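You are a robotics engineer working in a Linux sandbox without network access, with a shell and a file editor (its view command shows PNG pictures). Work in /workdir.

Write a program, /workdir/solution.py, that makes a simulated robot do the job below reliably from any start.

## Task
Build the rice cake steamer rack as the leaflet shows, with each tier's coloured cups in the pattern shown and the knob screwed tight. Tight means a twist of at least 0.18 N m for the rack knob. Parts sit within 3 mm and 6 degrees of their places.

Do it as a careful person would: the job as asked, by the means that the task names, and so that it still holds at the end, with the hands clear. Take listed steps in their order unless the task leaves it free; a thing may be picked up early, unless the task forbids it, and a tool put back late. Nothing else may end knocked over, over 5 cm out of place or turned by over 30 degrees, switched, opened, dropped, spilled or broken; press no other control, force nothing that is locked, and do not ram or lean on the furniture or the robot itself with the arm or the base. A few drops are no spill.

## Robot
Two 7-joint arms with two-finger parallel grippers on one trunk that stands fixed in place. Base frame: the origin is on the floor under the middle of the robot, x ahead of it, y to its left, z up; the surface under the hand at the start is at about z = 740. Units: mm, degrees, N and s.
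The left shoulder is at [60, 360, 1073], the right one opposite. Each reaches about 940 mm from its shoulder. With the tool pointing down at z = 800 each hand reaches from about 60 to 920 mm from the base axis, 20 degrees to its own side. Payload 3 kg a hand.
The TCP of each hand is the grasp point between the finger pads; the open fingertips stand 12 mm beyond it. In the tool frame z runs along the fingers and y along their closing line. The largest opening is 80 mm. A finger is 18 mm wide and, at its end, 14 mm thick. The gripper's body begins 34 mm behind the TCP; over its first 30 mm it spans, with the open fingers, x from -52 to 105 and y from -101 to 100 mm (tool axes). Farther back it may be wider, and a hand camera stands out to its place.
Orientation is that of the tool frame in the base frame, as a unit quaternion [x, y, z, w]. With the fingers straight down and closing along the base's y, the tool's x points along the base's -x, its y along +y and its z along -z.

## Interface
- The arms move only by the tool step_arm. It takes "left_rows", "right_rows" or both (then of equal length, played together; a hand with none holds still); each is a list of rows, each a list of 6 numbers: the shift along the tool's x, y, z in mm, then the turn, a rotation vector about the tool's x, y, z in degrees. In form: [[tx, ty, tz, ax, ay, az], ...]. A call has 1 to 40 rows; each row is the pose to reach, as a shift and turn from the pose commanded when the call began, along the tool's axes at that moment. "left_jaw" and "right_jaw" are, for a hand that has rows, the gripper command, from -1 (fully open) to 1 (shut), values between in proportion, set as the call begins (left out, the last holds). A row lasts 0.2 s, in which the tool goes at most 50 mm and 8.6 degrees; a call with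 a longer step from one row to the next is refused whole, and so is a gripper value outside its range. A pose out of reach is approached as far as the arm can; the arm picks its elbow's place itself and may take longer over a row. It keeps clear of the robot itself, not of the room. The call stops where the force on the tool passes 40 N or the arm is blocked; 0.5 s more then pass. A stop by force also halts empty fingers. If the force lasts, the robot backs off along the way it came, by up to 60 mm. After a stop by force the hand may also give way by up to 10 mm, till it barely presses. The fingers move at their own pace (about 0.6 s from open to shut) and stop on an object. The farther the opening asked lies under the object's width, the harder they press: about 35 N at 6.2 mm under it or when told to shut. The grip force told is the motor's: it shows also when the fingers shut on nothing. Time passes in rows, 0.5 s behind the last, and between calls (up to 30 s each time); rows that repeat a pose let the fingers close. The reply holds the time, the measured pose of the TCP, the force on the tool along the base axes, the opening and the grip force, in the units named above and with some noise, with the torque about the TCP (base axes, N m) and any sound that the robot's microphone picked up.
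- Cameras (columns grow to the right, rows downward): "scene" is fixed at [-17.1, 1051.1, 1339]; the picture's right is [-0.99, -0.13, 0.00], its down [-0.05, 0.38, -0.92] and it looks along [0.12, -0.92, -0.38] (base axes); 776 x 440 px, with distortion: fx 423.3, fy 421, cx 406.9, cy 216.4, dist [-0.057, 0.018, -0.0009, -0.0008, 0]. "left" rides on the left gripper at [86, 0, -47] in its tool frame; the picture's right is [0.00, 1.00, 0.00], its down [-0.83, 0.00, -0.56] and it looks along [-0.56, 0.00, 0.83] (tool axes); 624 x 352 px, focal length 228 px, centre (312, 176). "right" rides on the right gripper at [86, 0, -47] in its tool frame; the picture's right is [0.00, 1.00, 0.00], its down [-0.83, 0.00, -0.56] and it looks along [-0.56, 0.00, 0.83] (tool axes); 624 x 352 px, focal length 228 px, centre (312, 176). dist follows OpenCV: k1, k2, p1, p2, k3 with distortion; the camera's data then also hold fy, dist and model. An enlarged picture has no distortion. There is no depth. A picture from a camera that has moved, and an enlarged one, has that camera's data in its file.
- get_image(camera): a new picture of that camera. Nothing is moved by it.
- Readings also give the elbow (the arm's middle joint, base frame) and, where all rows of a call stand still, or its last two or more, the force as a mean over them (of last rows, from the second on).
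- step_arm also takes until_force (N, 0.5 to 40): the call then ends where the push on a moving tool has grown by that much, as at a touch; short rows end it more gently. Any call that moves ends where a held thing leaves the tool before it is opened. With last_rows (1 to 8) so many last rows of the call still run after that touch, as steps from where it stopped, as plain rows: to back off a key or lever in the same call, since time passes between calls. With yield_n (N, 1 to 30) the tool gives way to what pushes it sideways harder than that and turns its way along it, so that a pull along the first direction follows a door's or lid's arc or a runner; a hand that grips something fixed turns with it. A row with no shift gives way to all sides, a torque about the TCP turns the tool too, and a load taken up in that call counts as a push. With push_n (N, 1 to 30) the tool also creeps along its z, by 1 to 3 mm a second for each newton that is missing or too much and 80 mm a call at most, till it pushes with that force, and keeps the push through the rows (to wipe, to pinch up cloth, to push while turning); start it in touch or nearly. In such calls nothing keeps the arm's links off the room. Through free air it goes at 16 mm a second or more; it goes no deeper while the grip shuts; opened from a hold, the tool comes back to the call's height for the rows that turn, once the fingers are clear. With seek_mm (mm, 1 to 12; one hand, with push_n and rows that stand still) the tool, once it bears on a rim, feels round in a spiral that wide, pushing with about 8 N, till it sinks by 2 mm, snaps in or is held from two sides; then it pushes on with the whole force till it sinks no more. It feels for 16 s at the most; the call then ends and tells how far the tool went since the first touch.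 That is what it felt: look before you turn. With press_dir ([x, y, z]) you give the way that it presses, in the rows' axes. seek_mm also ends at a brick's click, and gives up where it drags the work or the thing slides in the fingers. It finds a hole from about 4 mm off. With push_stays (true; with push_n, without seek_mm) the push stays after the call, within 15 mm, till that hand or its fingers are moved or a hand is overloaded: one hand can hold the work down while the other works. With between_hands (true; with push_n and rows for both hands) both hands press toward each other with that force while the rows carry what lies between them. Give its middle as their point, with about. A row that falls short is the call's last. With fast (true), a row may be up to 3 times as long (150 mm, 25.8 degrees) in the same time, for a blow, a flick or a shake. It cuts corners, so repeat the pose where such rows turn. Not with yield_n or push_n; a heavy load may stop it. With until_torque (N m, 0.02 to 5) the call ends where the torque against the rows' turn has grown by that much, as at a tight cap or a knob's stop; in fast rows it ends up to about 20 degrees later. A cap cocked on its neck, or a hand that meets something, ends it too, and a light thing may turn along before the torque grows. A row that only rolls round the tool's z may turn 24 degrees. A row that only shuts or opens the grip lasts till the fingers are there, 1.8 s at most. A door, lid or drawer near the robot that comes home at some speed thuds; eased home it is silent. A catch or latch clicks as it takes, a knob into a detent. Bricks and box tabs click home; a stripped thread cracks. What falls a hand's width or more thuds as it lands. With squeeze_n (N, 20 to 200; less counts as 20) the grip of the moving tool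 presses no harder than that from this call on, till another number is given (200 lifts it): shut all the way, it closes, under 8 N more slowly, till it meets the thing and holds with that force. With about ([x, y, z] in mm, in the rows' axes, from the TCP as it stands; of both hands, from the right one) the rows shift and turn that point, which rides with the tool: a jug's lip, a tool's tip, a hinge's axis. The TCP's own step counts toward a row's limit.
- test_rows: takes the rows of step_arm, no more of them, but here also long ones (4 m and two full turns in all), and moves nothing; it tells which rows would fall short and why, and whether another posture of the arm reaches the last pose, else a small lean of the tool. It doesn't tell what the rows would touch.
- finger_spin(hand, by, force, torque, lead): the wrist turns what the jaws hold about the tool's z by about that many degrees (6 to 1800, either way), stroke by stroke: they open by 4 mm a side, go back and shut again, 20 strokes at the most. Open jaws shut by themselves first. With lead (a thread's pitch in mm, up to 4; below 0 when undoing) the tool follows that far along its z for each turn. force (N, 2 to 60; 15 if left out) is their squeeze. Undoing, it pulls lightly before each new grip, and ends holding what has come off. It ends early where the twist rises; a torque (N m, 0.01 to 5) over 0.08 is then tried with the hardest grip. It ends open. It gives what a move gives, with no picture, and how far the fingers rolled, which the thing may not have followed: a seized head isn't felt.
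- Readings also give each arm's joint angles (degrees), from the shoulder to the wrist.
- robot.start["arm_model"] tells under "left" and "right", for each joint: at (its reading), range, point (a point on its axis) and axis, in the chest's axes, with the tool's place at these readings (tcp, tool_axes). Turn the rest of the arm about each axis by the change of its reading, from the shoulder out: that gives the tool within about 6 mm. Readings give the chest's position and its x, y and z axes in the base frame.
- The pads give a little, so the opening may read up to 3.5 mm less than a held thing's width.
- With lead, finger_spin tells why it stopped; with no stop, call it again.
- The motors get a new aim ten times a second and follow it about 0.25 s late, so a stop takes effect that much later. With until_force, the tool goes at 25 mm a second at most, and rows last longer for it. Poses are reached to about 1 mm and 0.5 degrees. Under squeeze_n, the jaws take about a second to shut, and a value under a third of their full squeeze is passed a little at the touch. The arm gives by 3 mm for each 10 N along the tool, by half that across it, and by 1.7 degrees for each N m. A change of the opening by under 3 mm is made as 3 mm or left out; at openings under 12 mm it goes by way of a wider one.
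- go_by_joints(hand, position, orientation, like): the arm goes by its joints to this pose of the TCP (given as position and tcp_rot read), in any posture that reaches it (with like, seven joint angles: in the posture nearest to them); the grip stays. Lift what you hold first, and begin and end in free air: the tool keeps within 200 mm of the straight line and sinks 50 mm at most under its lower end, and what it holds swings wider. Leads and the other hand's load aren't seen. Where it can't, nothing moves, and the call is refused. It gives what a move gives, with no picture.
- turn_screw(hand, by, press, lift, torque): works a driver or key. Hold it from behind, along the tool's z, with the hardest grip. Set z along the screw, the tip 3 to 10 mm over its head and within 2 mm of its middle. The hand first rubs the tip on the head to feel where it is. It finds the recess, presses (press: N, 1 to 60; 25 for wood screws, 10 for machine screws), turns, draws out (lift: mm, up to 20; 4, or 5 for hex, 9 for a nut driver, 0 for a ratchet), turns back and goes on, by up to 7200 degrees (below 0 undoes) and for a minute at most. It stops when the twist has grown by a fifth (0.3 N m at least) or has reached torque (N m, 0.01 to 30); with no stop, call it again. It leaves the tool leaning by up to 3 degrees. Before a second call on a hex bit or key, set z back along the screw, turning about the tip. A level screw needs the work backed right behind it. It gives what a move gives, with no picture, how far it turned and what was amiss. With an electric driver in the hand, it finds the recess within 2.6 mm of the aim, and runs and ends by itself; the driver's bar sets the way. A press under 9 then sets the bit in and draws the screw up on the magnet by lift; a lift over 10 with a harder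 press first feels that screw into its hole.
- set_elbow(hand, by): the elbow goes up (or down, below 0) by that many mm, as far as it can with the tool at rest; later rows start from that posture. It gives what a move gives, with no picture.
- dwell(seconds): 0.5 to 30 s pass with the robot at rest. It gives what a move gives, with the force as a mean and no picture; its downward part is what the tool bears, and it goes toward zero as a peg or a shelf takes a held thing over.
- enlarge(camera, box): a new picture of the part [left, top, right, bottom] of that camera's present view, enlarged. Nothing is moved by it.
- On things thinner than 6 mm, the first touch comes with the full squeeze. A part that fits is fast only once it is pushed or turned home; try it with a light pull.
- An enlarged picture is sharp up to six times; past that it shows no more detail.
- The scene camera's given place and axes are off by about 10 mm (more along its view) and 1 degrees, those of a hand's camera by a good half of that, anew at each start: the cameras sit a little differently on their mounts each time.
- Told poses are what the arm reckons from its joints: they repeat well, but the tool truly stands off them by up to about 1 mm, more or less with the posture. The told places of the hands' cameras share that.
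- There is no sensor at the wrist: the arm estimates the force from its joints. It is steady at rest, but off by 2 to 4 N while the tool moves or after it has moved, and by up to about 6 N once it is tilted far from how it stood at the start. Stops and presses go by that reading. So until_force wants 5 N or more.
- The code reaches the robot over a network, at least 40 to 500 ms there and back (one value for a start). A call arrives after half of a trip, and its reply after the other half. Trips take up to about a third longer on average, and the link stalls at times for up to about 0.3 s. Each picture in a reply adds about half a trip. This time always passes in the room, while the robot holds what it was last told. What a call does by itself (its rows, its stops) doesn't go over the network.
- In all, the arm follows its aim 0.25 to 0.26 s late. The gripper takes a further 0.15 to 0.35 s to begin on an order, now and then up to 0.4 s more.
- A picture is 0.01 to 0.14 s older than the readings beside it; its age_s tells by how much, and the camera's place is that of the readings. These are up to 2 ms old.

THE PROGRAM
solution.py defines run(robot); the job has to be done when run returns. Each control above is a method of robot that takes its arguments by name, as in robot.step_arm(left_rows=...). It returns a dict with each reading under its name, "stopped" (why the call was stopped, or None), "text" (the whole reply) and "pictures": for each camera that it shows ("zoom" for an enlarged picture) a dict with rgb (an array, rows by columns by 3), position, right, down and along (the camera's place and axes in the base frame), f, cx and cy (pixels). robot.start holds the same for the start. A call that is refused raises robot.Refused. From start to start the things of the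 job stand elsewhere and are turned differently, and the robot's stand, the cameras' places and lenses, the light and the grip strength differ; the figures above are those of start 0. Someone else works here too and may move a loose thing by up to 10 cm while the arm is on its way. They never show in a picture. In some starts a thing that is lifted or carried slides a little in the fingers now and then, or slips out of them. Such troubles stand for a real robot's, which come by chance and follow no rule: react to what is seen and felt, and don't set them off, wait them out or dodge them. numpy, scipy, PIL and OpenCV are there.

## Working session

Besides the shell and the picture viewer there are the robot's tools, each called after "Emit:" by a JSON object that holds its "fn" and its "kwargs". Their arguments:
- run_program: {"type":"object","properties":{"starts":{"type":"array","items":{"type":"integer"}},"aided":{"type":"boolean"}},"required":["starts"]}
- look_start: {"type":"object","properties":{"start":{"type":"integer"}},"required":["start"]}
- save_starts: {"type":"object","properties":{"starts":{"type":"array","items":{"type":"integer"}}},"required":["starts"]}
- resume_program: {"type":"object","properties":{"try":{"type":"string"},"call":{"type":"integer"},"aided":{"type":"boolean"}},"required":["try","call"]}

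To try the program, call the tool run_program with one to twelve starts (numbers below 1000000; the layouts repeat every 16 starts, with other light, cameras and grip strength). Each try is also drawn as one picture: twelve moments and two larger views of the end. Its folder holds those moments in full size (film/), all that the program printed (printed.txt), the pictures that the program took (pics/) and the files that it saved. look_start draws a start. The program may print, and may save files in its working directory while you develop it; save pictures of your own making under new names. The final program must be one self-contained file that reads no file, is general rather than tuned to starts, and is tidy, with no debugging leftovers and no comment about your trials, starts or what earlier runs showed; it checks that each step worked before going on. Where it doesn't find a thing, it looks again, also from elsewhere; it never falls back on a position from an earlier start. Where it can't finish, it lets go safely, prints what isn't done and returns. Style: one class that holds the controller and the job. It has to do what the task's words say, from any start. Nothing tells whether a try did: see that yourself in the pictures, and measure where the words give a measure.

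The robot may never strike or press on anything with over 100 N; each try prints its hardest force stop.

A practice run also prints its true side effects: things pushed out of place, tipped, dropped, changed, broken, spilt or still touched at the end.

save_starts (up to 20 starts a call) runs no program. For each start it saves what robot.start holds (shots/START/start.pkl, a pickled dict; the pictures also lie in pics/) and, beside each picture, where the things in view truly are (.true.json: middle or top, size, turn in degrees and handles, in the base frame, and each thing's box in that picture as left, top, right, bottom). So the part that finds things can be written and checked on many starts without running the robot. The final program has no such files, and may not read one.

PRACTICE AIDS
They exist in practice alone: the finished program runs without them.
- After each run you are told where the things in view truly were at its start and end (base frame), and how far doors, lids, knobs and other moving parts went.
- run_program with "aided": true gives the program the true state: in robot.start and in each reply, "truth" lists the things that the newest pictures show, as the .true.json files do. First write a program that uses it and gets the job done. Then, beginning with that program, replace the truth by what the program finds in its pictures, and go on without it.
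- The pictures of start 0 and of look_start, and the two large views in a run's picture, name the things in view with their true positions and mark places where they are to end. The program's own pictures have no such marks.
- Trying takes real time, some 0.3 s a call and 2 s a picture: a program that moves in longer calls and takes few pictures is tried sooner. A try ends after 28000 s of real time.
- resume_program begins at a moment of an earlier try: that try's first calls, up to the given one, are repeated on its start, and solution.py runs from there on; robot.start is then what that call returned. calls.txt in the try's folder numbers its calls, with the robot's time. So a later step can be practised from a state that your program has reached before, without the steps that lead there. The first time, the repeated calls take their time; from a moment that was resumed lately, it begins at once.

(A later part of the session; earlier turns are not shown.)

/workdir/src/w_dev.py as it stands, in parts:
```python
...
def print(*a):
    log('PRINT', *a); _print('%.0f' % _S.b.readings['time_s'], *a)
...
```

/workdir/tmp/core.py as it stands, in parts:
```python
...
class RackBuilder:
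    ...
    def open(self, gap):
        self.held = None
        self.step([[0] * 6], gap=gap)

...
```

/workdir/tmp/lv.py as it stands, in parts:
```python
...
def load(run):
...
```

```bash
cd /workdir; sed -n 330,650p src/c_builder.py; cat src/w_dev.py dev/undo.py
```

```text
    def sits(self, views, seat, sunk=0.0):
        """Whether the pictures show the right part upright in the seat."""
        ideal = self.part_in(seat)
        p = ideal.p - sunk * UP
        fit = refit(views, changed(ideal, p=p), (4, 3, 5))
        return bool(fit.quality > 0.45 and apart(fit.p, p) < 3.2 and abs(fit.p[2] - p[2]) < 3.5 and tilt_of(fit.R) < 6.5)

    def check_seats(self):
        """Finds the rack and notes which of the seats in sight are rightly filled; gives the pictures."""
        views = self.find_rack()
        for seat in self.upper if self.tier.filled else self.lower + [self.spacer]:
            seat.filled = self.sits(views, seat)
        if self.tier.filled:
            screwed_down = self.sits(views, self.knob, THREAD)
            self.knob.filled = screwed_down or self.sits(views, self.knob)
            self.tight = self.tight and screwed_down
        return views

    def inspect(self):
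        filled = [seat for seat in self.seats if seat.filled]
        self.check_seats()
        for seat in filled:
            if not seat.filled:
                raise RuntimeError(f'a {seat.kind} is not in its place')

    # ------------------------------------------------------------ planning

    def obstacles(self, leaving_out=()):
        parts = [part for part in self.loose if all(np.linalg.norm(part.p - other.p) > 15 for other in leaving_out)]
        parts += [self.part_in(seat) for seat in self.seats if seat.filled]
        parts.append(Record(kind='base', p=self.rack.p + (KINDS['base'].length / 2 - BASE_HEIGHT) * UP, R=LEVEL))
        return np.vstack([points_of(part) for part in parts] + ([self.leaflet.face] if self.leaflet else []))

    def best_pose(self, hand, hold, target, gap, obstacles, extra=0.0):
        """The easiest pose in which a hand has this hold of a part at the target; the part may be spun about its axis."""
        R = target.R @ rz(SPINS) @ hold.R.T
        p, boxes = target.p - R @ hold.p, hand_boxes(gap)
        reaches = np.array([reach(hand, p + height * UP, R) for height in (0, 60, max(TABLE + 180 - target.p[2], 0))])
        near, far, twist, lean = reaches.min(0), reaches.max(0), np.abs(posture(hand, p, R)[:, 5]), tilt_of(R @ DOWN)
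        lowest = p[:, 2] - depth_below(R, boxes)
        cost = (extra + (np.maximum(270 - near, 0) / 25) ** 2 + (np.maximum(far - 670, 0) / 20) ** 2 + (twist / 110) ** 4
                + (lean / 22) ** 2 + (np.maximum(TABLE + BOARD + 5 - lowest, 0) / 4) ** 2)
        floor = min(TABLE + BOARD + 1, points_of(target)[:, 2].min() - 1)
        ok = (near > 215) & (far < 715) & (twist < 140) & (lean < 75) & (lowest > floor)
        room, away = np.zeros(len(p)), apart(obstacles, target.p)
        room[ok] = clearance(p[ok], R[ok], boxes, obstacles[(away > 6) & (away < 320)])     # the rod goes inside a part
        cost = np.where(room > 0.4, cost + (np.maximum(14 - room, 0) / 5) ** 2, np.inf)
        for other, q, Q in self.unreached:
            cost += 20 * ((other == hand) & (apart(p, q) < 40) & (angle_between(R, Q) < 20))
        if hand == self.hand and apart(self.pose()[0], target.p) < 40:
            cost += angle_between(R, self.pose()[1]) / 10
        best = cost.argmin()
        return Record(p=p[best], R=R[best], cost=cost[best])

    def plan(self, parts, targets):
        """The hand, hold and part for the easiest way to bring one of the parts to one of the targets, if there is any."""
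        shape = KINDS[parts[0].kind]
        if parts[0].kind == 'spacer':
            parts = parts + [changed(part, R=part.R @ ry(180)) for part in parts]
        at_target, at_part = self.obstacles(parts), [self.obstacles([part]) for part in parts]
        best = Record(cost=np.inf)
        for hand in self.hands():
            for hold in holds_of(parts[0].kind):
                change = 2.5 * (hand != self.hand) + hold.cost
                put = min((self.best_pose(hand, hold, target, shape.release, at_target).cost for target in targets), default=np.inf)
                for part, obstacles in zip(parts, at_part) if change + put < best.cost else ():
                    for gap in (shape.open, shape.open - 7):
                        take = self.best_pose(hand, hold, part, gap, obstacles, extra=4.0 * (gap < shape.open))
                        if change + put + take.cost < best.cost:
                            best = Record(hand=hand, hold=hold, part=part, gap=gap, cost=change + put + take.cost)
        return best if best.cost < np.inf else None

    def target_for(self, seat):
        """Where the part for a seat is let go."""
        part = self.part_in(seat)
        return changed(part, p=part.p + SPACER_SLIDE * (seat is self.spacer) * UP)

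    def free_targets(self, kind):
        """Flat, free places near the rack to stand a part on."""
        spots, rough = self.spots
        cost = np.where(self.vacant(spots, 50), rough + 1e-4 * apart(spots, self.rack.p), np.inf)
        targets = []
        while len(targets) < 6 and cost.min() < np.inf:
            spot = spots[cost.argmin()]
            cost[apart(spots, spot) < 70] = np.inf
            targets.append(Record(kind=kind, p=spot + KINDS[kind].length / 2 * UP, R=LEVEL))
        return targets

    def pose_over(self, seat, hold):
        askew = 30.0 * (SPINS % 60 > 0) * (seat is self.tier and hold is self.held)
        pose = self.best_pose(self.hand, hold, self.target_for(seat), KINDS[seat.kind].release, self.obstacles(), askew)
        if pose.cost == np.inf:
            raise RuntimeError(f'the {seat.kind} cannot be put in place as it is held')
        return pose.p, pose.R

    # ------------------------------------------------------------ handling

    def fill(self, seat):
        """Brings a part to the seat; one that cannot go there in one grip, or is astray on the rack, is first stood on the table."""
        for _ in range(6):
            astray = [part for part in self.loose if apart(part.p, self.rack.p) < 100][:1]
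            parts = astray or [part for part in self.loose if (part.kind, part.colour) == (seat.kind, seat.colour)]
            if not parts:
                raise RuntimeError(f"no {' '.join(filter(None, (seat.colour, seat.kind)))} is in sight")
            direct = None if astray else self.plan(parts, [self.target_for(seat)])
            plan = direct or (parts[0].kind != 'tier' and self.plan(parts, self.free_targets(parts[0].kind)))
            if not plan:
                raise RuntimeError(f'there is no way to take the {parts[0].kind}')
            self.use(plan.hand)
            if seat is self.tier:
                self.hover_over(seat, plan.hold)        # once held, the tier hides the base
            if self.pick(plan):
                if direct:
                    return self.place(seat)
                self.put_down()
        raise RuntimeError(f'the {seat.kind} would not go to its place')

    def grasp_pose(self, plan, part):
        """The pose that grips the part, and the place from which the fingers come down on it."""
        pose = self.best_pose(self.hand, plan.hold, part, plan.gap, self.obstacles([part]))
        if pose.cost == np.inf:
            raise RuntimeError(f'there is no room to grip the {part.kind}')
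        return pose.p, pose.R, pose.p + 55 * unit(UP - pose.R[2, 1] * pose.R[:, 1])

    def pick(self, plan):
        """Takes the planned part; gives False, with nothing touched, if things there are not as they were."""
        part = plan.part
        p, R, hover = self.grasp_pose(plan, part)
        self.travel(hover, R, gap=plan.gap)
        views = [self.look()]
        moved = self.notice_newcomers(views[0], part)
        fit = refit_resting(views, part)
        if fit.quality > 0.4 and not moved:
            self.move(hover, R)
            views.append(self.look(1 if part.kind == 'tier' else 2, fit.p))
            fit = refit_resting(views, changed(fit, R=part.R))
        if fit.quality < 0.5:
            self.forget(part)
            self.doubted.append(part.p)
        if fit.quality < 0.5 or moved:
            return False
        p, R, hover = self.grasp_pose(plan, fit)
        if angle_between(R, self.pose()[1]) > 25:
            self.travel(hover, R)
        self.settle(hover, R, 1.0)
        if not self.touch(p, R):
            self.settle(p, R, 0.5)
        elif np.linalg.norm(self.pose()[0] - p) > 5:
            raise RuntimeError(f'the hand met something on its way to the {part.kind}')
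        p, R = self.pose()
        self.shut(part.kind)
        self.forget(part)
        self.origin = fit
        self.held = changed(fit, p=((fit.p - p) @ R) * [1, 0, 1], R=R.T @ fit.R if part.kind == 'tier' else plan.hold.R)
        self.rise()
        return True

    def measure_hold(self, view):
        fit = refit_held(view, self.held)
        if fit.quality > 0.45:
            self.held = fit

    def carried(self):
        """The held part in the base frame."""
        p, R = self.pose()
        return changed(self.held, p=p + R @ self.held.p, R=R @ self.held.R)

    def hover_over(self, seat, hold):
        """Brings the hand over a seat and measures the rack from there, or else from the side; gives the picture."""
        self.travel(*self.pose_over(seat, hold))
        view = self.look()
        if not (self.held and seat is self.tier) and not self.track_rack(view, 14):
            self.find_rack()
            self.travel(*self.pose_over(seat, hold if not self.held else self.held))
            view = self.look()
        return view

    def place(self, seat):
        for _ in range(3):
            self.measure_hold(self.hover_over(seat, self.held))
            p, R = self.pose_over(seat, self.held)
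            if angle_between(R, self.pose()[1]) > 12:
                continue
            if (self.lower_into_ring if seat.kind == 'cup' else self.lower_onto_rod)(seat, p, R):
                break
        else:
            raise RuntimeError(f'the {seat.kind} did not go home')
        self.open(KINDS[seat.kind].release)
        seat.filled = True
        self.rise()
        if seat.kind == 'cup':
            view = self.look()
            self.track_rack(view, 14)
            if not self.sits([view], seat):
                self.inspect()

    def lower_into_ring(self, seat, p, R):
        """Lowers the held cup; tells whether its foot is down in the ring. On the ring's edge it would turn in the pads."""
        self.settle(*self.lifted(p, R), 2.0)
        self.settle(p + 22 * UP, R, 0.5)
        self.touch(p + 0.3 * UP, R)
        self.measure_hold(self.look())
        cup, ideal = self.carried(), self.part_in(seat)
        return bool(apart(foot_of(cup), ideal.p) < 3.5 and cup.p[2] < ideal.p[2] + 3 and tilt_of(cup.R) < 8)

    def lower_onto_rod(self, seat, p, R):
        """Threads the held part onto the rod, feeling for it if the part lands on its top; tells whether it went home."""
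        meeting = p + (self.rack.p[2] + ROD_TOP - foot_of(self.target_for(seat))[2]) * UP

        def sunk(depth, step):
            met = self.touch(np.r_[self.pose()[0][:2], meeting[2] - depth], R, step)
            return meeting[2] - self.pose()[0][2], met

        self.settle(*self.lifted(p, R), 2.0)
        self.settle(meeting + 5 * UP, R)
        if sunk(5.5, 2)[0] < 3.5:
            self.step([[0] * 6] * 3, push_n=8, seek_mm=4, press_dir=(-UP @ self.pose()[1]).tolist())
            if meeting[2] - self.pose()[0][2] < 3.5:
                return False
        home = meeting[2] - p[2]
        depth, met = sunk(home + 5 * (seat is not self.spacer), 4)
        return abs(depth - home) < 3.5 and (met or seat is self.spacer)

    def put_down(self):
        """Stands the held part on a free place; the tier goes back to where it lay."""
        kind = self.held.kind
        self.rise()
        self.measure_hold(self.look())
        obstacles, targets = self.obstacles(), [self.origin] if kind == 'tier' else self.free_targets(kind) or [self.origin]
        poses = [self.best_pose(self.hand, self.held, target, KINDS[kind].release, obstacles, k / 2) for k, target in enumerate(targets)]
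        pose = min(poses, key=lambda pose: pose.cost)
        if pose.cost == np.inf:
            R = rz(heading(targets[0].p - SHOULDERS[self.hand])) @ DOWN
            pose = Record(p=np.r_[targets[0].p[:2], TABLE + depth_below(R, hand_boxes(64, self.held))], R=R)
        self.travel(pose.p, pose.R)
        self.touch(pose.p - 6 * UP, pose.R)
        self.loose.append(self.carried())
        self.open(KINDS[kind].release)
        self.rise()

    def let_go(self):
        if self.held:
            self.put_down()
        elif self.reading('gripper_force') > 5:
            self.open(self.reading('finger_gap') + 10)
        self.rise()

    # ------------------------------------------------------------ turning things on the rod

    def straddle(self, kind, height, twist):
        """Brings the open fingers straight down round a part on the rod; gives the pose."""
        self.use(min(SIDES, key=lambda hand: abs(reach(hand, self.rack.p + height * UP, DOWN) - 480) + 100 * (hand != self.hand)))
        R = rz(middle_yaw(self.hand, heading(self.rack.p - SHOULDERS[self.hand])) + twist) @ DOWN
        self.travel(self.rack.p + height * UP, R, gap=KINDS[kind].release)
        if not self.track_rack(self.look(), 14):
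            raise RuntimeError('the rack is no longer where it was')
        p = self.rack.p + height * UP
        self.settle(*self.lifted(p, R), 1.0)
        if self.touch(p, R):
            raise RuntimeError(f'the hand met something on its way to the {kind}')
        self.settle(p, R)
        return p, R

    def align_tier(self):
        """Turns the tier by its hub till its rings are over those of the base."""
        for _ in range(3):
            if abs(wrap(self.rack.yaw - self.rack.base_yaw, 60)) < 2.5:
                return
            self.straddle('tier', self.tier.offset[2] + KINDS['tier'].grip + 2, 0)
            self.shut('tier')
            skew = wrap(self.rack.yaw - self.rack.base_yaw, 60)
            self.roll(skew, 3)
            self.rack.yaw -= skew
            self.open(KINDS['tier'].release)
            self.inspect()
        raise RuntimeError('the tier would not line up with the base')

    def press(self, force):
        """Presses down on what the fingers grip, so that the rack does not turn on the table."""
        depth = np.clip((force - self.reading('ft_force')[2]) / 1.9, -16, 16)
        self.step([[0, 0, share * depth, 0, 0, 0] for share in (0.5, 1, 1)])

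    def screw_knob(self):
        p, R = self.straddle('knob', self.knob.offset[2] + KINDS['knob'].grip - THREAD / 2, STROKE / 2)
        for _ in range(16):
            self.shut('knob')
            self.press(20)
            free = self.reading('moment')[2]
            if self.roll(STROKE, 12, until_torque=0.3) or self.reading('moment')[2] > free + 0.25:
                self.tight = self.nip_up()
            self.press(0)
            self.open(KINDS['knob'].release)
            if self.tight:
                return self.rise()
            self.roll(posture(self.hand, *self.pose())[5] - STROKE / 2, 22)
            self.settle(p, R, 0.5)
        raise RuntimeError('the knob does not come tight')

    def nip_up(self):
        """Turns on in small steps, never back; tells whether the knob bears a firm twist."""
        self.press(27)
        enough, firm = np.clip(self.reading('moment')[2] + 0.25, 0.35, 0.42), 0
        for _ in range(16):
            self.step([[0, 0, 0, 0, 0, angle] for angle in (1, 2, 2, 2)])
            twist = self.reading('moment')[2]
            firm = firm + 1 if twist > enough else 0
            if firm == 2 or twist > enough + 0.2:
                return True
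        return False


def run(robot):
    RackBuilder(robot).run()


# ======== development wrapper (not part of the final program)
import pickle, time, traceback
np.set_printoptions(precision=1, suppress=True, linewidth=220)
_LOG, _VIEWS, _S = [], [], Record(truth=[], calls=0, b=None)
def log(*a):
    _LOG.append('%6.1f #%d ' % (_S.b.readings['time_s'], _S.calls) + ' '.join('%.2f' % x if isinstance(x, (float, np.floating)) else str(x) for x in a))
class Proxy:
    def __init__(s, r): s._r = r; s.start = r.start; s.Refused = r.Refused
    def __getattr__(s, n):
        def f(**k):
            _S.calls += 1
            rep = getattr(s._r, n)(**k)
            if n in ('get_image', 'enlarge'): _S.truth = rep.get('truth') or []
            else:
                extra = [l for l in rep['text'].split('\n') if l and not l.startswith(('left_', 'right_', 'time', 'chest', 'left joints', 'right joints', 'head pan'))]
                h = _S.b.hand
                if extra or rep['stopped']: log('   reply', h, rep[h + '_position'], rep[h + '_ft_force'], rep[h + '_finger_gap'], str(extra)[:330], (rep['stopped'] or '')[:60])
            return rep
        return f
def tr(kind, p, colour=None):
    c = [t for t in _S.truth if {'base': 'rack base'}.get(kind, kind) in t['name'] and (not colour or colour in t['name']) and 'yaw' in t]
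    if not c: return 'T?'
    t = min(c, key=lambda t: np.linalg.norm(np.array(t['centre']) - p))
    return 'err%s T.tilt%d T.yaw%d' % (p - t['centre'], t['tilt'], t['yaw'])
def show(q): return '%s %s %s tilt%.1f q%.2f' % (q.colour or '', q.kind, q.p, tilt_of(q.R), getattr(q, 'quality', -1))
def hook(name, after=None, before=None):
    f = getattr(RackBuilder, name)
    def g(s, *a, **k):
        if before: before(s, *a, **k)
        r = f(s, *a, **k)
        if after: after(s, r, *a, **k)
        return r
    setattr(RackBuilder, name, g)
def _look(s, v, *a, **k):
    v.call = _S.calls
    _VIEWS.append(dict(call=_S.calls, hand=v.hand, told=v.told, tool=v.tool, gap=v.gap, f=v.f, centre=v.centre, truth=_S.truth, held=s.held and vars(s.held).copy(), time=s.readings['time_s']))
hook('look', _look)
def _survey(s, r):
    log('SURVEY', s.surveys, 'rack', s.rack.p, s.rack.yaw, 'leaflet', s.leaflet and (s.leaflet.p, round(s.leaflet.half)), 'mounts', {h: (c.mount, c.cast.round(2).tolist()) for h, c in s.cameras.items()})
    seen = {(t['name'], tuple(t['centre'])): t for v in _VIEWS[-20:] for t in v['truth'] if 'centre' in t}
    keep, _S.truth = _S.truth, list(seen.values())
    for q in s.loose: log('    ', show(q), 'm%.2f' % q.merit, tr(q.kind, q.p, q.colour))
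    _S.truth = keep
hook('survey', _survey)
hook('plan', lambda s, r, parts, t: log('PLAN', len(t), r and (r.hand, show(r.part), 'pitch %.0f' % np.degrees(np.arctan2(r.hold.R[0, 2], -r.hold.R[2, 2])), r.gap, round(r.cost, 1))))
hook('track_rack', lambda s, r, v, rad: log('  track', r, rad, s.rack.p, s.rack.yaw, s.rack.base_yaw, tr('tier', s.top_plate() + 16 * UP) if s.tier.filled else tr('base', s.rack.p + 45 * UP)))
hook('shut', lambda s, r, k: log('  shut', k, s.reading('position'), s.reading('finger_gap'), s.reading('gripper_force')))
hook('measure_hold', lambda s, r, v: log('  hold', s.held.p, s.held.R[:, 2].round(3).tolist(), s.reading('finger_gap'), show(s.carried()), tr(s.held.kind, s.carried().p, s.held.colour)), lambda s, v: log('  hold before', s.held.p, s.held.R[:, 2].round(3).tolist()))
hook('sits', lambda s, r, v, seat, *a: seat.filled and log('  sits', r, seat.colour, seat.ring, 'off', _S.fit.p - s.part_in(seat).p))
hook('lower_into_ring', lambda s, r, seat, p, R: log('  ring', r, s.pose()[0] - p, 'foot', foot_of(s.carried()) - foot_of(s.part_in(seat)), 'tilt', tilt_of(s.carried().R), s.reading('ft_force'), 'joints', np.round(s.reading('joint angles'))))
hook('lower_onto_rod', lambda s, r, seat, p, R: log('  ROD', seat.kind, r, s.pose()[0] - p, s.reading('ft_force')))
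hook('press', lambda s, r, f: log('  press', f, s.reading('position'), s.reading('ft_force'), 'Mz', s.reading('moment')[2]))
hook('roll', lambda s, r, a, st, **k: log('  roll', float(a), 'twist', posture(s.hand, *s.pose())[5], s.reading('ft_force'), 'Mz', s.reading('moment')[2]))
hook('nip_up', lambda s, r: log('  NIP', r, _S.mz[-18:]), lambda s: setattr(_S, 'mz', []))
_S.mz = []
hook('step', lambda s, r, *a, **k: _S.mz.append(s.reading('moment')[2]))
hook('notice_newcomers', lambda s, r, v, p: r and log('  NEWCOMER', show(s.loose[-1]), tr('cup', s.loose[-1].p, s.loose[-1].colour)))
hook('travel', lambda s, r, *a, **k: abs(s.reading('joint angles')[2]) > 35 and log('  JOINTS', s.hand, s.pose()[0], np.round(s.reading('joint angles')), s.reading('elbow')))
_refit = refit
def refit(views, part, slack):
    r = _S.fit = _refit(views, part, slack)
    if slack != (1.5, 1.5, 6) and (r.quality > 0.3 or slack not in ((4, 3, 5), (4, .5, .2))): log('    fit', len(views), slack, show(r), tr(r.kind, r.p, r.colour))
    return r
def undo_test(b):
    if not b.tight: return
    b.straddle('knob', b.knob.offset[2] + KINDS['knob'].grip - THREAD / 2, 0)
    b.shut('knob'); b.press(27); out = [b.reading('moment')[2]]
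    for a in [-1] * 8 + [-5] * 4:
        b.step([[0, 0, 0, 0, 0, a]] * 3); out.append(b.reading('moment')[2])
    log('UNDO', out); b.press(0); b.open(48); b.rise()
_print = print
def print(*a):
    log('PRINT', *a); _print('%.0f' % _S.b.readings['time_s'], *a)
def run(robot):
    b = _S.b = RackBuilder(Proxy(robot)); t0 = time.time()
    try:
        b.run()
        if 'after_run' in globals(): after_run(b)
    except Exception:
        _print(traceback.format_exc()[-900:]); _LOG.append(traceback.format_exc())
    finally:
        open('dev.txt', 'w').write('\n'.join(_LOG) + '\n')
        pickle.dump((_VIEWS, {h: c for h, c in b.cameras.items()}), open('views.pkl', 'wb'))
        _print('real %.0f s, %d calls' % (time.time() - t0, _S.calls))
after_run = undo_test
```

```bash
cd /workdir; ls runs | tail -40; ls runs/016_start45; cat runs/016_start45/printed.txt; grep -n -A400 'shut knob' runs/016_start45/dev.txt | tail -75 | cut -c1-260
```

```text
002_start0
003_start0
004_start0
005_start17
005_start18
005_start22
005_start23
005_start25
005_start28
005_start29
005_start30
006_start5
007_start5
008_start5
009_start5
010_start5
011_start5
012_start32
012_start33
012_start37
015_start32
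016_start34
016_start35
016_start36
016_start38
016_start39
016_start40
016_start41
016_start42
016_start43
016_start45
016_start46
016_start47
calls.txt
dev.txt
film
film.png
pics
printed.txt
solution.py
views.pkl
260 Setback: the fingers did not close on the cup
395 Setback: the left arm fell short
511 Setback: the right arm fell short
1286 The rack is built.
real 2265 s, 668 calls
451-1039.8 #528   roll 240.00 twist -119.85 [-5.6, 4.2, 19.1] Mz 0.24
452-1041.3 #529   press 0 [527.0, 12.0, 873.3] [1.3, -1.9, -1.2] Mz 0.20
453-1046.2 #531   roll -239.83 twist 120.08 [0.3, 0.3, 0.3] Mz 0.21
454:1055.2 #537   shut knob [527.2, 12.2, 875.7] 34.20 25.60
455-1056.9 #538   press 20 [527.3, 12.2, 875.6] [-6.2, 6.8, 21.6] Mz 0.04
456-1062.3 #539   roll 240.00 twist -119.61 [-4.2, 3.5, 18.2] Mz -0.10
457-1063.8 #540   press 0 [526.9, 12.2, 874.8] [2.4, -1.6, -0.7] Mz -0.03
458-1068.8 #542   roll -239.71 twist 120.21 [-0.8, 0.9, -1.1] Mz 0.24
459:1070.8 #543   shut knob [527.0, 12.4, 875.2] 34.20 25.50
460-1072.4 #544   press 20 [527.1, 12.3, 875.1] [-7.9, 6.7, 23.4] Mz 0.19
461-1077.7 #545   roll 240.00 twist -119.92 [-4.1, 4.8, 19.1] Mz 0.07
462-1080.0 #546   press 0 [526.8, 12.4, 873.7] [2.5, -0.1, -0.4] Mz 0.06
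463-1085.7 #548   roll -239.94 twist 119.90 [-0.8, 2.1, -0.3] Mz 0.09
464:1090.4 #551   shut knob [526.7, 12.5, 875.5] 34.20 26.00
465-1091.9 #552   press 20 [526.7, 12.5, 875.4] [-7.2, 6.3, 21.7] Mz 0.18
466-1097.2 #553   roll 240.00 twist -119.57 [-2.3, 1.2, 17.1] Mz 0.17
467-1098.9 #554   press 0 [526.6, 12.6, 874.1] [2.5, -3.4, -0.7] Mz 0.16
468-1103.6 #556   roll -239.61 twist 119.80 [0.4, 0.6, 0.9] Mz 0.13
469:1112.3 #562   shut knob [526.9, 12.2, 875.3] 34.40 25.50
470-1113.8 #563   press 20 [527.3, 11.9, 874.9] [-7.7, 7.5, 23.2] Mz 0.08
471-1119.2 #564   roll 240.00 twist -120.19 [-6.0, 5.7, 18.9] Mz 0.11
472-1121.5 #565   press 0 [527.3, 12.0, 873.5] [0.8, -0.1, -0.8] Mz 0.10
473-1127.1 #567   roll -240.20 twist 120.13 [1.0, 1.5, -2.0] Mz 0.04
474:1130.6 #569   shut knob [527.0, 12.2, 875.5] 34.60 26.50
475-1132.1 #570   press 20 [527.1, 12.2, 875.4] [-7.1, 4.4, 21.5] Mz 0.02
476-1139.9 #571   roll 240.00 twist -120.21 [-6.3, 3.1, 17.9] Mz 0.23
477-1141.5 #572   press 0 [527.2, 12.5, 873.1] [-0.4, 0.0, -0.5] Mz 0.11
478-1146.2 #574   roll -240.30 twist 120.30 [-0.8, -0.6, 0.5] Mz 0.01
479:1149.7 #576   shut knob [527.7, 12.8, 875.1] 34.20 26.50
480-1151.2 #577   press 20 [527.7, 12.8, 875.1] [-6.1, 6.4, 20.0] Mz 0.00
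481-1157.7 #578   roll 240.00 twist -119.83 [-3.9, 5.6, 16.8] Mz 0.14
482-1159.2 #579   press 0 [526.9, 12.1, 874.0] [1.5, 0.7, -0.4] Mz 0.12
483-1164.1 #581   roll -239.95 twist 119.77 [-0.3, 1.4, -0.1] Mz 0.02
484:1172.8 #587   shut knob [527.1, 12.8, 876.0] 34.20 26.20
485-1174.4 #588   press 20 [527.1, 12.8, 876.0] [-8.0, 4.8, 22.8] Mz -0.09
486-1174.4 #589    reply left [527.1, 12.9, 875.7] [-0.8, 1.3, 0.2] 34.20 ['stopped in row 6 (left hand): the torque grew by the amount asked; the commanded pose is now the measured one'] stopped in row 6 (left hand): the torque grew by the amount 
487-1177.4 #589   roll 240.00 twist 62.18 [-0.8, 1.3, 0.2] Mz 0.12
488-1178.9 #590   press 27 [527.7, 12.4, 874.7] [-9.8, 8.3, 27.4] Mz 0.14
489-1207.0 #606   NIP False [0.14, 0.19, 0.24, 0.14, 0.2, 0.18, -0.07, 0.1, 0.18, 0.1, 0.17, 0.17, 0.15, 0.17, 0.14, 0.07, 0.2]
490-1208.5 #607   press 0 [528.2, 11.8, 871.6] [1.6, -1.6, 0.9] Mz 0.20
491-1212.0 #609   roll -89.95 twist 120.20 [0.2, 1.0, 0.8] Mz 0.07
492:1220.8 #615   shut knob [527.4, 12.0, 875.5] 34.20 25.90
493-1222.4 #616   press 20 [527.4, 11.9, 875.4] [-5.0, 4.1, 20.6] Mz -0.01
494-1230.9 #617   roll 240.00 twist -119.51 [-2.7, 2.8, 18.7] Mz 0.17
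495-1233.2 #618   press 0 [526.8, 12.9, 873.8] [-0.4, 0.9, -0.2] Mz 0.10
496-1238.9 #620   roll -239.60 twist 119.86 [1.2, 1.3, -0.5] Mz 0.02
497:1248.0 #626   shut knob [526.8, 13.0, 876.1] 34.20 26.00
498-1249.6 #627   press 20 [526.9, 12.9, 876.1] [-8.4, 5.3, 22.4] Mz 0.02
499-1249.6 #628    reply left [526.7, 12.9, 875.2] [-1.0, 0.4, -0.9] 34.20 ['stopped in row 15 (left hand): the torque grew by the amount asked; the commanded pose is now the measured one'] stopped in row 15 (left hand): the torque grew by the amount
500-1254.7 #628   roll 240.00 twist -43.74 [-1.0, 0.4, -0.9] Mz 0.01
501-1256.2 #629   press 27 [527.0, 12.7, 873.3] [-8.7, 7.1, 27.3] Mz 0.18
502-1266.8 #635   NIP True [0.18, 0.26, 0.45, 0.35, 0.27, 0.47, 0.43]
503-1268.3 #636   press 0 [526.9, 12.2, 870.4] [-0.8, 1.0, -1.3] Mz 0.37
504-1277.2 #640   track True 140 [527.3  13.4 755. ] -98.60 -96.66 err[-1.7  0.4  0. ] T.tilt0 T.yaw-159
505-1281.1 #642   track True 140 [527.4  12.9 755. ] -98.58 -96.66 err[-1.6 -0.1  0. ] T.tilt0 T.yaw-159
506-1281.1 #642     fit 2 (4, 3, 5) yellow cup [519.5 -50.2 825.9] tilt2.2 q0.81 err[-1.5  0.8 -0.1] T.tilt0 T.yaw57
507-1281.1 #642   sits True yellow 0 off [1.7 0.2 0.9]
508-1281.1 #642     fit 2 (4, 3, 5) yellow cup [577.2 -27.5 826.1] tilt1.3 q0.72 err[-1.8  0.5  0.1] T.tilt0 T.yaw47
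509-1281.1 #642   sits True yellow 1 off [-0.2 -0.5  1.1]
510-1281.1 #642     fit 2 (4, 3, 5) purple cup [585.6  35.1 826.6] tilt1.2 q0.81 err[-1.4  1.1  0.6] T.tilt0 T.yaw66
511-1281.1 #642   sits True purple 2 off [-1.4 -1.2  1.6]
512-1281.1 #642     fit 2 (4, 3, 5) yellow cup [537.   75.2 826.8] tilt2.2 q0.98 err[-1.   1.2  0.8] T.tilt0 T.yaw97
513-1281.1 #642   sits True yellow 3 off [ 0.1 -1.   1.8]
514-1281.1 #642     fit 2 (4, 3, 5) yellow cup [476.4  52.2 826.5] tilt1.4 q0.96 err[-1.6  0.2  0.5] T.tilt0 T.yaw32
515-1281.1 #642   sits True yellow 4 off [-1.  -0.6  1.5]
516-1281.1 #642     fit 2 (4, 3, 5) purple cup [469.3 -10.5 826.4] tilt1.6 q0.93 err[-0.7  0.5  0.4] T.tilt0 T.yaw-74
517-1281.1 #642   sits True purple 5 off [ 1.5 -0.   1.4]
518-1281.1 #642     fit 2 (4, 3, 5)  knob [527.   13.  859.4] tilt1.2 q0.75 err[-1.  -0.  -1.6] T.tilt0 T.yaw175
519-1281.1 #642   sits True None 0 off [-0.4  0.1 -8.6]
520-1285.8 #643 PRINT The rack is built.
521-1290.1 #645   track True 14 [527.3  12.9 755. ] -98.53 -96.66 err[-1.7 -0.1  0. ] T.tilt0 T.yaw-159
522:1302.6 #652   shut knob [527.9, 12.6, 875.2] 34.20 26.20
523-1304.2 #653   press 27 [527.9, 12.5, 874.8] [-9.6, 7.0, 27.8] Mz 0.03
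524-1322.7 #665 UNDO [0.03, -0.14, -0.07, -0.09, 0.0, -0.02, -0.12, -0.01, 0.06, 0.14, 0.01, 0.07, 0.04]
525-1324.3 #666   press 0 [528.0, 12.5, 872.8] [2.2, -0.1, -0.3] Mz -0.02
```

```bash
cd /workdir; python - <<'E'
import pickle,sys
sys.path.insert(0,'tmp')
from core import *
for st in (34,35,40,41,42,43,45,46,47):
    V,c=pickle.load(open(f'runs/016_start{st}/views.pkl','rb'))
    print(st)
    last=None
    for v in V[-14:]:
        k=[t for t in v['truth'] if 'knob' in t['name']]
        b=[t for t in v['truth'] if 'base' in t['name']]
        ti=[t for t in v['truth'] if 'tier' in t['name']]
        if k and b:
            s=(k[0]['centre'],k[0]['yaw'],b[0]['centre'],b[0]['yaw'],ti and ti[0]['yaw'])
            if s!=last: print('  ',v['call'],s)
            last=s
print(k[0]); print(b[0])
E
cat runs/016_start45/calls.txt | tail -30 | cut -c1-200
```

```text
34
   345 ([374.0, -191.0, 755.0], -148.0, [575.0, -103.0, 800.0], -91.0, 29.0)
   372 ([575.0, -103.0, 897.0], -168.0, [575.0, -103.0, 800.0], -91.0, 29.0)
   384 ([575.0, -104.0, 868.0], -169.0, [575.0, -104.0, 800.0], -91.0, 29.0)
   535 ([577.0, -102.0, 861.0], 156.0, [577.0, -102.0, 800.0], -85.0, 35.0)
35
   364 ([358.0, -375.0, 755.0], -35.0, [572.0, -77.0, 800.0], -101.0, 19.0)
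   386 ([572.0, -76.0, 900.0], -46.0, [572.0, -77.0, 800.0], -101.0, 19.0)
   399 ([571.0, -78.0, 868.0], -46.0, [571.0, -78.0, 800.0], -100.0, 20.0)
   506 ([574.0, -79.0, 861.0], -79.0, [574.0, -79.0, 800.0], -103.0, 17.0)
40
   366 ([427.0, -173.0, 763.0], 96.0, [617.0, 47.0, 800.0], -86.0, 34.0)
   371 ([427.0, -173.0, 763.0], 96.0, [617.0, 47.0, 800.0], -86.0, 35.0)
   394 ([616.0, 49.0, 897.0], 111.0, [617.0, 47.0, 800.0], -86.0, 35.0)
   407 ([616.0, 47.0, 868.0], 111.0, [616.0, 47.0, 800.0], -86.0, 35.0)
   533 ([618.0, 48.0, 861.0], 76.0, [618.0, 48.0, 800.0], -86.0, 35.0)
41
   384 ([393.0, -469.0, 763.0], 138.0, [586.0, -167.0, 800.0], -90.0, -30.0)
   410 ([586.0, -167.0, 897.0], 178.0, [586.0, -167.0, 800.0], -90.0, -30.0)
   422 ([587.0, -167.0, 868.0], 178.0, [587.0, -167.0, 800.0], -90.0, -30.0)
   535 ([587.0, -165.0, 861.0], 148.0, [587.0, -165.0, 800.0], -90.0, -30.0)
42
   697 ([587.0, 44.0, 861.0], 26.0, [587.0, 44.0, 800.0], -53.0, -54.0)
   741 ([584.0, 44.0, 861.0], 33.0, [584.0, 44.0, 800.0], -46.0, -47.0)
43
   358 ([329.0, -281.0, 763.0], -94.0, [513.0, 68.0, 800.0], -86.0, 33.0)
   380 ([512.0, 67.0, 897.0], -61.0, [513.0, 68.0, 800.0], -86.0, 33.0)
   392 ([512.0, 69.0, 868.0], -61.0, [512.0, 69.0, 800.0], -86.0, 33.0)
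   526 ([513.0, 69.0, 861.0], -82.0, [513.0, 69.0, 800.0], -76.0, 43.0)
45
   475 ([354.0, -12.0, 755.0], -109.0, [528.0, 13.0, 800.0], -97.0, -159.0)
   502 ([528.0, 11.0, 896.0], -168.0, [528.0, 13.0, 800.0], -97.0, -159.0)
   513 ([528.0, 12.0, 868.0], -168.0, [528.0, 12.0, 800.0], -97.0, -159.0)
   640 ([528.0, 13.0, 861.0], 175.0, [528.0, 13.0, 800.0], -96.0, -159.0)
46
   362 ([337.0, -154.0, 755.0], -90.0, [531.0, -110.0, 800.0], -95.0, -34.0)
   382 ([531.0, -111.0, 897.0], -54.0, [531.0, -110.0, 800.0], -95.0, -34.0)
   394 ([532.0, -111.0, 868.0], -54.0, [532.0, -111.0, 800.0], -95.0, -34.0)
   482 ([533.0, -111.0, 861.0], -81.0, [533.0, -111.0, 800.0], -91.0, -31.0)
47
   460 ([512.0, 81.0, 868.0], 174.0, [512.0, 81.0, 800.0], -102.0, -43.0)
   571 ([512.0, 80.0, 861.0], 146.0, [512.0, 80.0, 800.0], -99.0, -39.0)
{'name': 'rack knob', 'centre': [512.0, 80.0, 861.0], 'size': [36.0, 36.0, 30.0], 'yaw': 146.0, 'tilt': 0, 'foot_top_z': [846.0, 876.0]}
{'name': 'steamer rack base', 'centre': [512.0, 80.0, 800.0], 'size': [190.0, 190.0, 120.0], 'yaw': -99.0, 'tilt': 0, 'foot_top_z': [740.0, 860.0]}
639 1277.2 s step_arm
640 1277.7 s get_image
641 1281.1 s step_arm
642 1281.5 s get_image
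643 1285.8 s step_arm
644 1290.1 s step_arm
645 1290.5 s get_image
646 1293.7 s step_arm
647 1295.0 s step_arm
648 1296.4 s step_arm
649 1297.7 s step_arm
650 1299.2 s step_arm
651 1300.5 s step_arm
652 1302.6 s step_arm
653 1304.2 s step_arm
654 1305.7 s step_arm
655 1307.2 s step_arm
656 1308.8 s step_arm
657 1310.3 s step_arm
658 1311.8 s step_arm
659 1313.3 s step_arm
660 1314.8 s step_arm
661 1316.5 s step_arm
662 1318.0 s step_arm
663 1319.6 s step_arm
664 1321.1 s step_arm
665 1322.7 s step_arm
666 1324.3 s step_arm
667 1325.8 s step_arm
668 1327.5 s step_arm
```

```bash
cd /workdir; ls dev tmp | head -80; ls runs/011_start5; grep -v '^ *$' runs/011_start5/printed.txt | cut -c1-220 | head -90
```

```text
dev:
base.py
drift.py
e1.py
e2.py
e3.py
e4.py
e5.py
e6.py
e7.py
e8.py
geo.py
undo.py
v1.py

tmp:
a.png
b.png
ba.py
ba2.py
c1.py
c2.py
c3.py
core.py
data.py
gp.py
grid.py
h1.py
h2.py
h3.py
h4.py
he0.npy
k1.py
lv.py
m.png
m0.png
m1.png
m2.png
m3.png
mont.py
mounts.pkl
o1.txt
o2.txt
off1.py
off2.py
ov.py
s1.py
s2.py
s3.py
t1.py
t10.py
t11.py
t12.py
t13.py
t14.py
t2.py
t3.py
t4.py
t5.py
t6.py
t7.py
t8.py
t9.py
world17.pkl
world18.pkl
world22.pkl
world23.pkl
world25.pkl
world28.pkl
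world29.pkl
world30.pkl
calls.txt
film
film.png
pics
printed.txt
solution.py
move right [579.  29. 876.] -> [579.5, 29.1, 878.8] [-0.3, 2.1, 1.4] 34.0 [  22   32   16  104  -12   45 -146] stopped in row 3 (right hand): the force on the tool changed by as much as was asked; the commanded pose now 
     knob ([579.0, 29.0, 868.0], -179.0) base ([579.0, 29.0, 800.0], -89.0) tier 30.0
press 163.4 [579.5, 29.2, 878.7] yaw 190.4 F [-7.1, -3.5, 20.4] Mz 0.2 34.0  
turn 166.5 [579.9, 29.7, 877.8] yaw -59.6 F [-1.8, -2.4, 19.3] Mz 0.17 34.0  
relax 167.3 [579.4, 29.4, 877.9] yaw -59.7 F [2.6, 1.5, 1.7] Mz 0.13 34.0  
open 168.3 [579.2, 29.6, 878.8] yaw -59.7 F [1.0, 0.6, 1.1] Mz 0.07 48.1  
back 171.8 [580.1, 28.8, 878.5] yaw 189.9 F [1.3, 1.7, -0.4] Mz 0.05 48.1  
shut 173.5 [580.0, 29.1, 878.5] yaw 189.9 F [1.2, 1.7, -0.4] Mz 0.06 34.0  
press 174.5 [580.0, 29.1, 878.4] yaw 189.9 F [-6.3, -3.7, 18.8] Mz 0.06 34.0  
turn 177.5 [580.7, 30.7, 877.1] yaw -59.8 F [-2.7, 1.8, 16.9] Mz 0.0 34.0  
relax 178.4 [579.7, 29.0, 877.4] yaw -59.8 F [-1.5, 2.4, 0.8] Mz 0.0 34.0  
open 179.4 [579.6, 28.8, 878.2] yaw -59.8 F [-0.7, 1.2, 0.4] Mz -0.05 48.1  
back 182.8 [579.8, 29.3, 877.4] yaw 189.9 F [0.7, 1.4, -0.8] Mz 0.02 48.1  
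shut 184.6 [580.0, 29.2, 877.3] yaw 189.9 F [0.5, 1.3, -0.8] Mz -0.01 34.0  
press 185.6 [580.0, 29.2, 877.2] yaw 189.8 F [-6.3, -4.2, 18.5] Mz -0.01 34.0  
turn 189.4 [580.0, 29.8, 875.8] yaw -60.3 F [-2.6, -2.1, 17.8] Mz 0.04 34.0  
relax 190.2 [579.6, 29.3, 876.2] yaw -60.2 F [1.0, 2.8, 0.3] Mz 0.03 34.0  
open 191.8 [579.7, 29.2, 876.9] yaw -60.2 F [0.4, 1.0, -0.4] Mz 0.05 48.1  
back 195.2 [580.0, 29.1, 876.2] yaw 189.9 F [-0.1, 1.2, -0.4] Mz -0.02 48.1  
shut 196.9 [579.4, 29.1, 876.6] yaw 189.8 F [-0.3, 1.6, -0.5] Mz -0.01 34.0  
press 198.0 [579.4, 29.1, 876.5] yaw 189.8 F [-6.9, -3.9, 18.4] Mz -0.03 34.0  
turn 202.4 [580.1, 29.0, 875.4] yaw -60.1 F [-1.6, 1.6, 17.2] Mz 0.13 34.0  
relax 203.2 [579.7, 28.6, 875.5] yaw -60.1 F [1.6, 3.3, 0.5] Mz 0.08 34.0  
open 204.8 [579.8, 28.4, 876.5] yaw -60.1 F [-0.2, 2.1, -0.3] Mz 0.06 48.1  
back 208.2 [579.5, 29.4, 875.4] yaw 190.1 F [0.5, 1.1, 0.0] Mz 0.09 48.1  
shut 209.4 [579.6, 29.5, 875.4] yaw 190.0 F [0.6, 1.2, -0.2] Mz 0.07 34.0  
press 210.5 [579.6, 29.5, 875.3] yaw 190.0 F [-6.4, -4.5, 19.1] Mz 0.04 34.0  
turn 213.5 [579.9, 30.0, 874.3] yaw -60.0 F [-2.4, -1.4, 16.9] Mz -0.05 34.0  
relax 214.4 [579.8, 29.9, 874.3] yaw -60.0 F [2.6, 2.5, 1.1] Mz -0.05 34.0  
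open 216.0 [579.5, 29.8, 875.3] yaw -59.9 F [-0.1, 0.9, -1.0] Mz -0.09 48.1  
back 219.4 [579.2, 28.9, 874.5] yaw 190.1 F [0.8, 0.7, 0.4] Mz 0.03 48.1  
shut 221.1 [579.1, 29.2, 874.5] yaw 190.1 F [0.9, 0.7, 0.5] Mz 0.05 34.0  
press 222.2 [579.1, 29.3, 874.5] yaw 190.1 F [-5.9, -4.7, 19.6] Mz 0.04 34.0  
turn 225.2 [580.2, 28.8, 873.5] yaw -60.0 F [-4.0, -1.1, 18.7] Mz -0.02 34.0  
relax 226.0 [579.8, 28.5, 873.5] yaw -60.2 F [1.7, 3.0, 0.1] Mz -0.03 34.0  
open 227.5 [579.2, 29.5, 874.7] yaw -60.2 F [0.4, 1.2, -1.1] Mz -0.06 48.1  
back 231.0 [579.6, 28.6, 873.0] yaw 190.2 F [0.5, 0.9, -1.3] Mz -0.03 48.1  
shut 232.7 [579.4, 29.0, 873.3] yaw 190.1 F [0.5, 1.4, -1.2] Mz -0.03 34.0  
press 233.7 [579.5, 29.0, 873.2] yaw 190.1 F [-6.8, -2.6, 17.7] Mz -0.03 34.0  
turn 238.0 [579.4, 29.6, 872.0] yaw -59.8 F [-2.8, 0.5, 18.1] Mz -0.05 34.0  
relax 238.8 [579.3, 28.5, 872.3] yaw -59.8 F [2.1, 3.1, 0.3] Mz -0.02 34.0  
open 239.8 [579.2, 28.4, 873.2] yaw -59.8 F [1.5, 1.3, -0.3] Mz -0.06 48.1  
back 243.2 [579.4, 29.3, 872.2] yaw 190.1 F [1.8, 0.3, -0.1] Mz 0.08 48.1  
shut 245.0 [579.6, 29.3, 872.4] yaw 190.0 F [2.0, 0.0, 0.1] Mz 0.07 34.0  
press 246.0 [579.6, 29.3, 872.4] yaw 190.0 F [-4.9, -5.5, 19.3] Mz 0.06 34.0  
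turn 250.8 [580.1, 30.1, 871.6] yaw -59.7 F [-7.3, -1.1, 19.3] Mz 0.05 34.0  
     knob ([580.0, 30.0, 862.0], -18.0) base ([580.0, 30.0, 800.0], -90.0) tier 30.0
relax 251.9 [580.1, 30.0, 871.6] yaw -59.9 F [-1.7, 3.8, 0.8] Mz 0.03 34.0  
open 252.9 [580.1, 29.4, 872.7] yaw -59.9 F [0.0, 2.0, -0.3] Mz -0.01 48.1  
back 256.5 [579.3, 29.1, 871.5] yaw 190.0 F [-0.3, 1.5, 0.1] Mz -0.04 48.1  
shut 258.2 [579.3, 29.3, 871.6] yaw 190.0 F [0.0, 1.5, -0.1] Mz -0.07 34.0  
press 259.2 [579.3, 29.3, 871.6] yaw 190.0 F [-7.1, -4.3, 18.9] Mz -0.05 34.0  
turn 264.5 [580.9, 29.0, 871.0] yaw 3.8 F [0.4, 1.9, 0.5] Mz 0.17 34.0 stopped in row 17 (right hand): the torque grew by the amount asked; t 
     knob ([580.0, 29.0, 861.0], 156.0) base ([580.0, 29.0, 800.0], -85.0) tier 34.0
rest 265.9 [580.9, 29.3, 871.0] yaw 3.7 F [1.7, 1.5, -0.2] Mz 0.1 34.0  
press 267.1 [581.9, 29.8, 870.8] yaw 3.7 F [-5.8, -3.2, 21.7] Mz 0.09 34.0  
conf 268.1 [581.9, 29.9, 870.6] yaw 3.1 F [-0.9, 0.9, -0.2] Mz -0.01 34.0 stopped in row 2 (right hand): the torque grew by the amount asked; th 
     knob ([580.0, 30.0, 861.0], 156.0) base ([580.0, 30.0, 800.0], -85.0) tier 35.0
rest 269.5 [581.9, 29.8, 870.6] yaw 3.1 F [0.1, 1.1, -0.4] Mz 0.04 34.0  
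press 270.7 [582.2, 30.3, 870.5] yaw 3.1 F [-10.0, -5.9, 29.0] Mz 0.14 34.0  
t2 272.2 [583.0, 30.6, 870.1] yaw 1.9 F [-7.7, -4.1, 28.3] Mz 0.45 34.0  
t2 273.6 [583.4, 30.5, 869.3] yaw -0.3 F [-7.5, -3.7, 26.7] Mz 0.51 34.0  
     knob ([581.0, 31.0, 861.0], 155.0) base ([581.0, 31.0, 800.0], -85.0) tier 35.0
t2 275.2 [583.6, 30.5, 868.9] yaw -2.1 F [-8.0, -3.7, 27.5] Mz 0.54 34.0  
t2 276.6 [583.8, 30.5, 868.6] yaw -4.0 F [-4.4, -2.2, 24.5] Mz 0.55 34.0  
     knob ([582.0, 31.0, 861.0], 155.0) base ([582.0, 31.0, 800.0], -85.0) tier 35.0
t2 278.2 [584.0, 30.4, 868.2] yaw -6.0 F [-4.0, -2.7, 24.1] Mz 0.53 34.0  
t2 279.7 [584.1, 30.3, 867.6] yaw -8.4 F [-2.2, -4.6, 21.7] Mz 0.47 34.0  
     knob ([582.0, 31.0, 861.0], 154.0) base ([582.0, 31.0, 800.0], -85.0) tier 35.0
t2 281.3 [584.3, 30.2, 867.2] yaw -10.3 F [-2.4, -4.9, 22.4] Mz 0.44 34.0  
t2 282.7 [584.8, 30.2, 866.8] yaw -12.3 F [-2.8, -4.8, 21.8] Mz 0.54 34.0  
     knob ([582.0, 31.0, 861.0], 153.0) base ([582.0, 31.0, 800.0], -85.0) tier 34.0
u2 284.3 [584.8, 30.3, 866.7] yaw -11.5 F [-3.5, -4.4, 21.5] Mz -0.26 34.0  
u2 285.7 [584.8, 30.4, 866.7] yaw -9.8 F [-2.5, -4.1, 20.1] Mz -0.08 34.0  
     knob ([582.0, 31.0, 861.0], 156.0) base ([582.0, 31.0, 800.0], -85.0) tier 35.0
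u2 287.4 [584.8, 30.5, 866.6] yaw -7.3 F [-2.9, -2.9, 20.4] Mz -0.03 34.0  
u2 288.8 [584.8, 30.6, 866.6] yaw -5.3 F [-3.4, -3.0, 21.5] Mz -0.03 34.0  
     knob ([582.0, 31.0, 861.0], 160.0) base ([582.0, 31.0, 800.0], -85.0) tier 35.0
u2 290.4 [584.8, 30.7, 866.5] yaw -3.6 F [-1.3, -3.3, 19.9] Mz 0.0 34.0  
u2 291.8 [584.6, 30.9, 866.7] yaw -1.4 F [1.1, -1.7, 19.4] Mz 0.05 34.0  
     knob ([582.0, 31.0, 861.0], 164.0) base ([582.0, 31.0, 800.0], -85.0) tier 35.0
u2 293.4 [584.6, 31.0, 866.7] yaw 0.7 F [1.2, -1.3, 19.7] Mz 0.03 34.0  
u2 294.8 [584.6, 31.1, 866.7] yaw 2.7 F [0.0, 0.2, 19.5] Mz -0.08 34.0  
     knob ([582.0, 31.0, 861.0], 168.0) base ([582.0, 31.0, 800.0], -85.0) tier 35.0
u2 296.4 [584.6, 31.2, 866.7] yaw 5.0 F [0.7, 0.5, 19.1] Mz -0.05 34.0  
u2 297.9 [584.6, 31.3, 866.7] yaw 6.8 F [0.9, -0.6, 19.1] Mz -0.05 34.0  
     knob ([582.0, 31.0, 861.0], 172.0) base ([582.0, 31.0, 800.0], -85.0) tier 35.0
u2 299.5 [584.5, 31.4, 866.7] yaw 8.8 F [1.1, 0.0, 18.8] Mz -0.05 34.0  
u2 300.9 [584.5, 31.3, 866.5] yaw 10.6 F [-0.1, -0.1, 18.9] Mz 0.01 34.0  
     knob ([582.0, 31.0, 861.0], 176.0) base ([582.0, 31.0, 800.0], -85.0) tier 35.0
```

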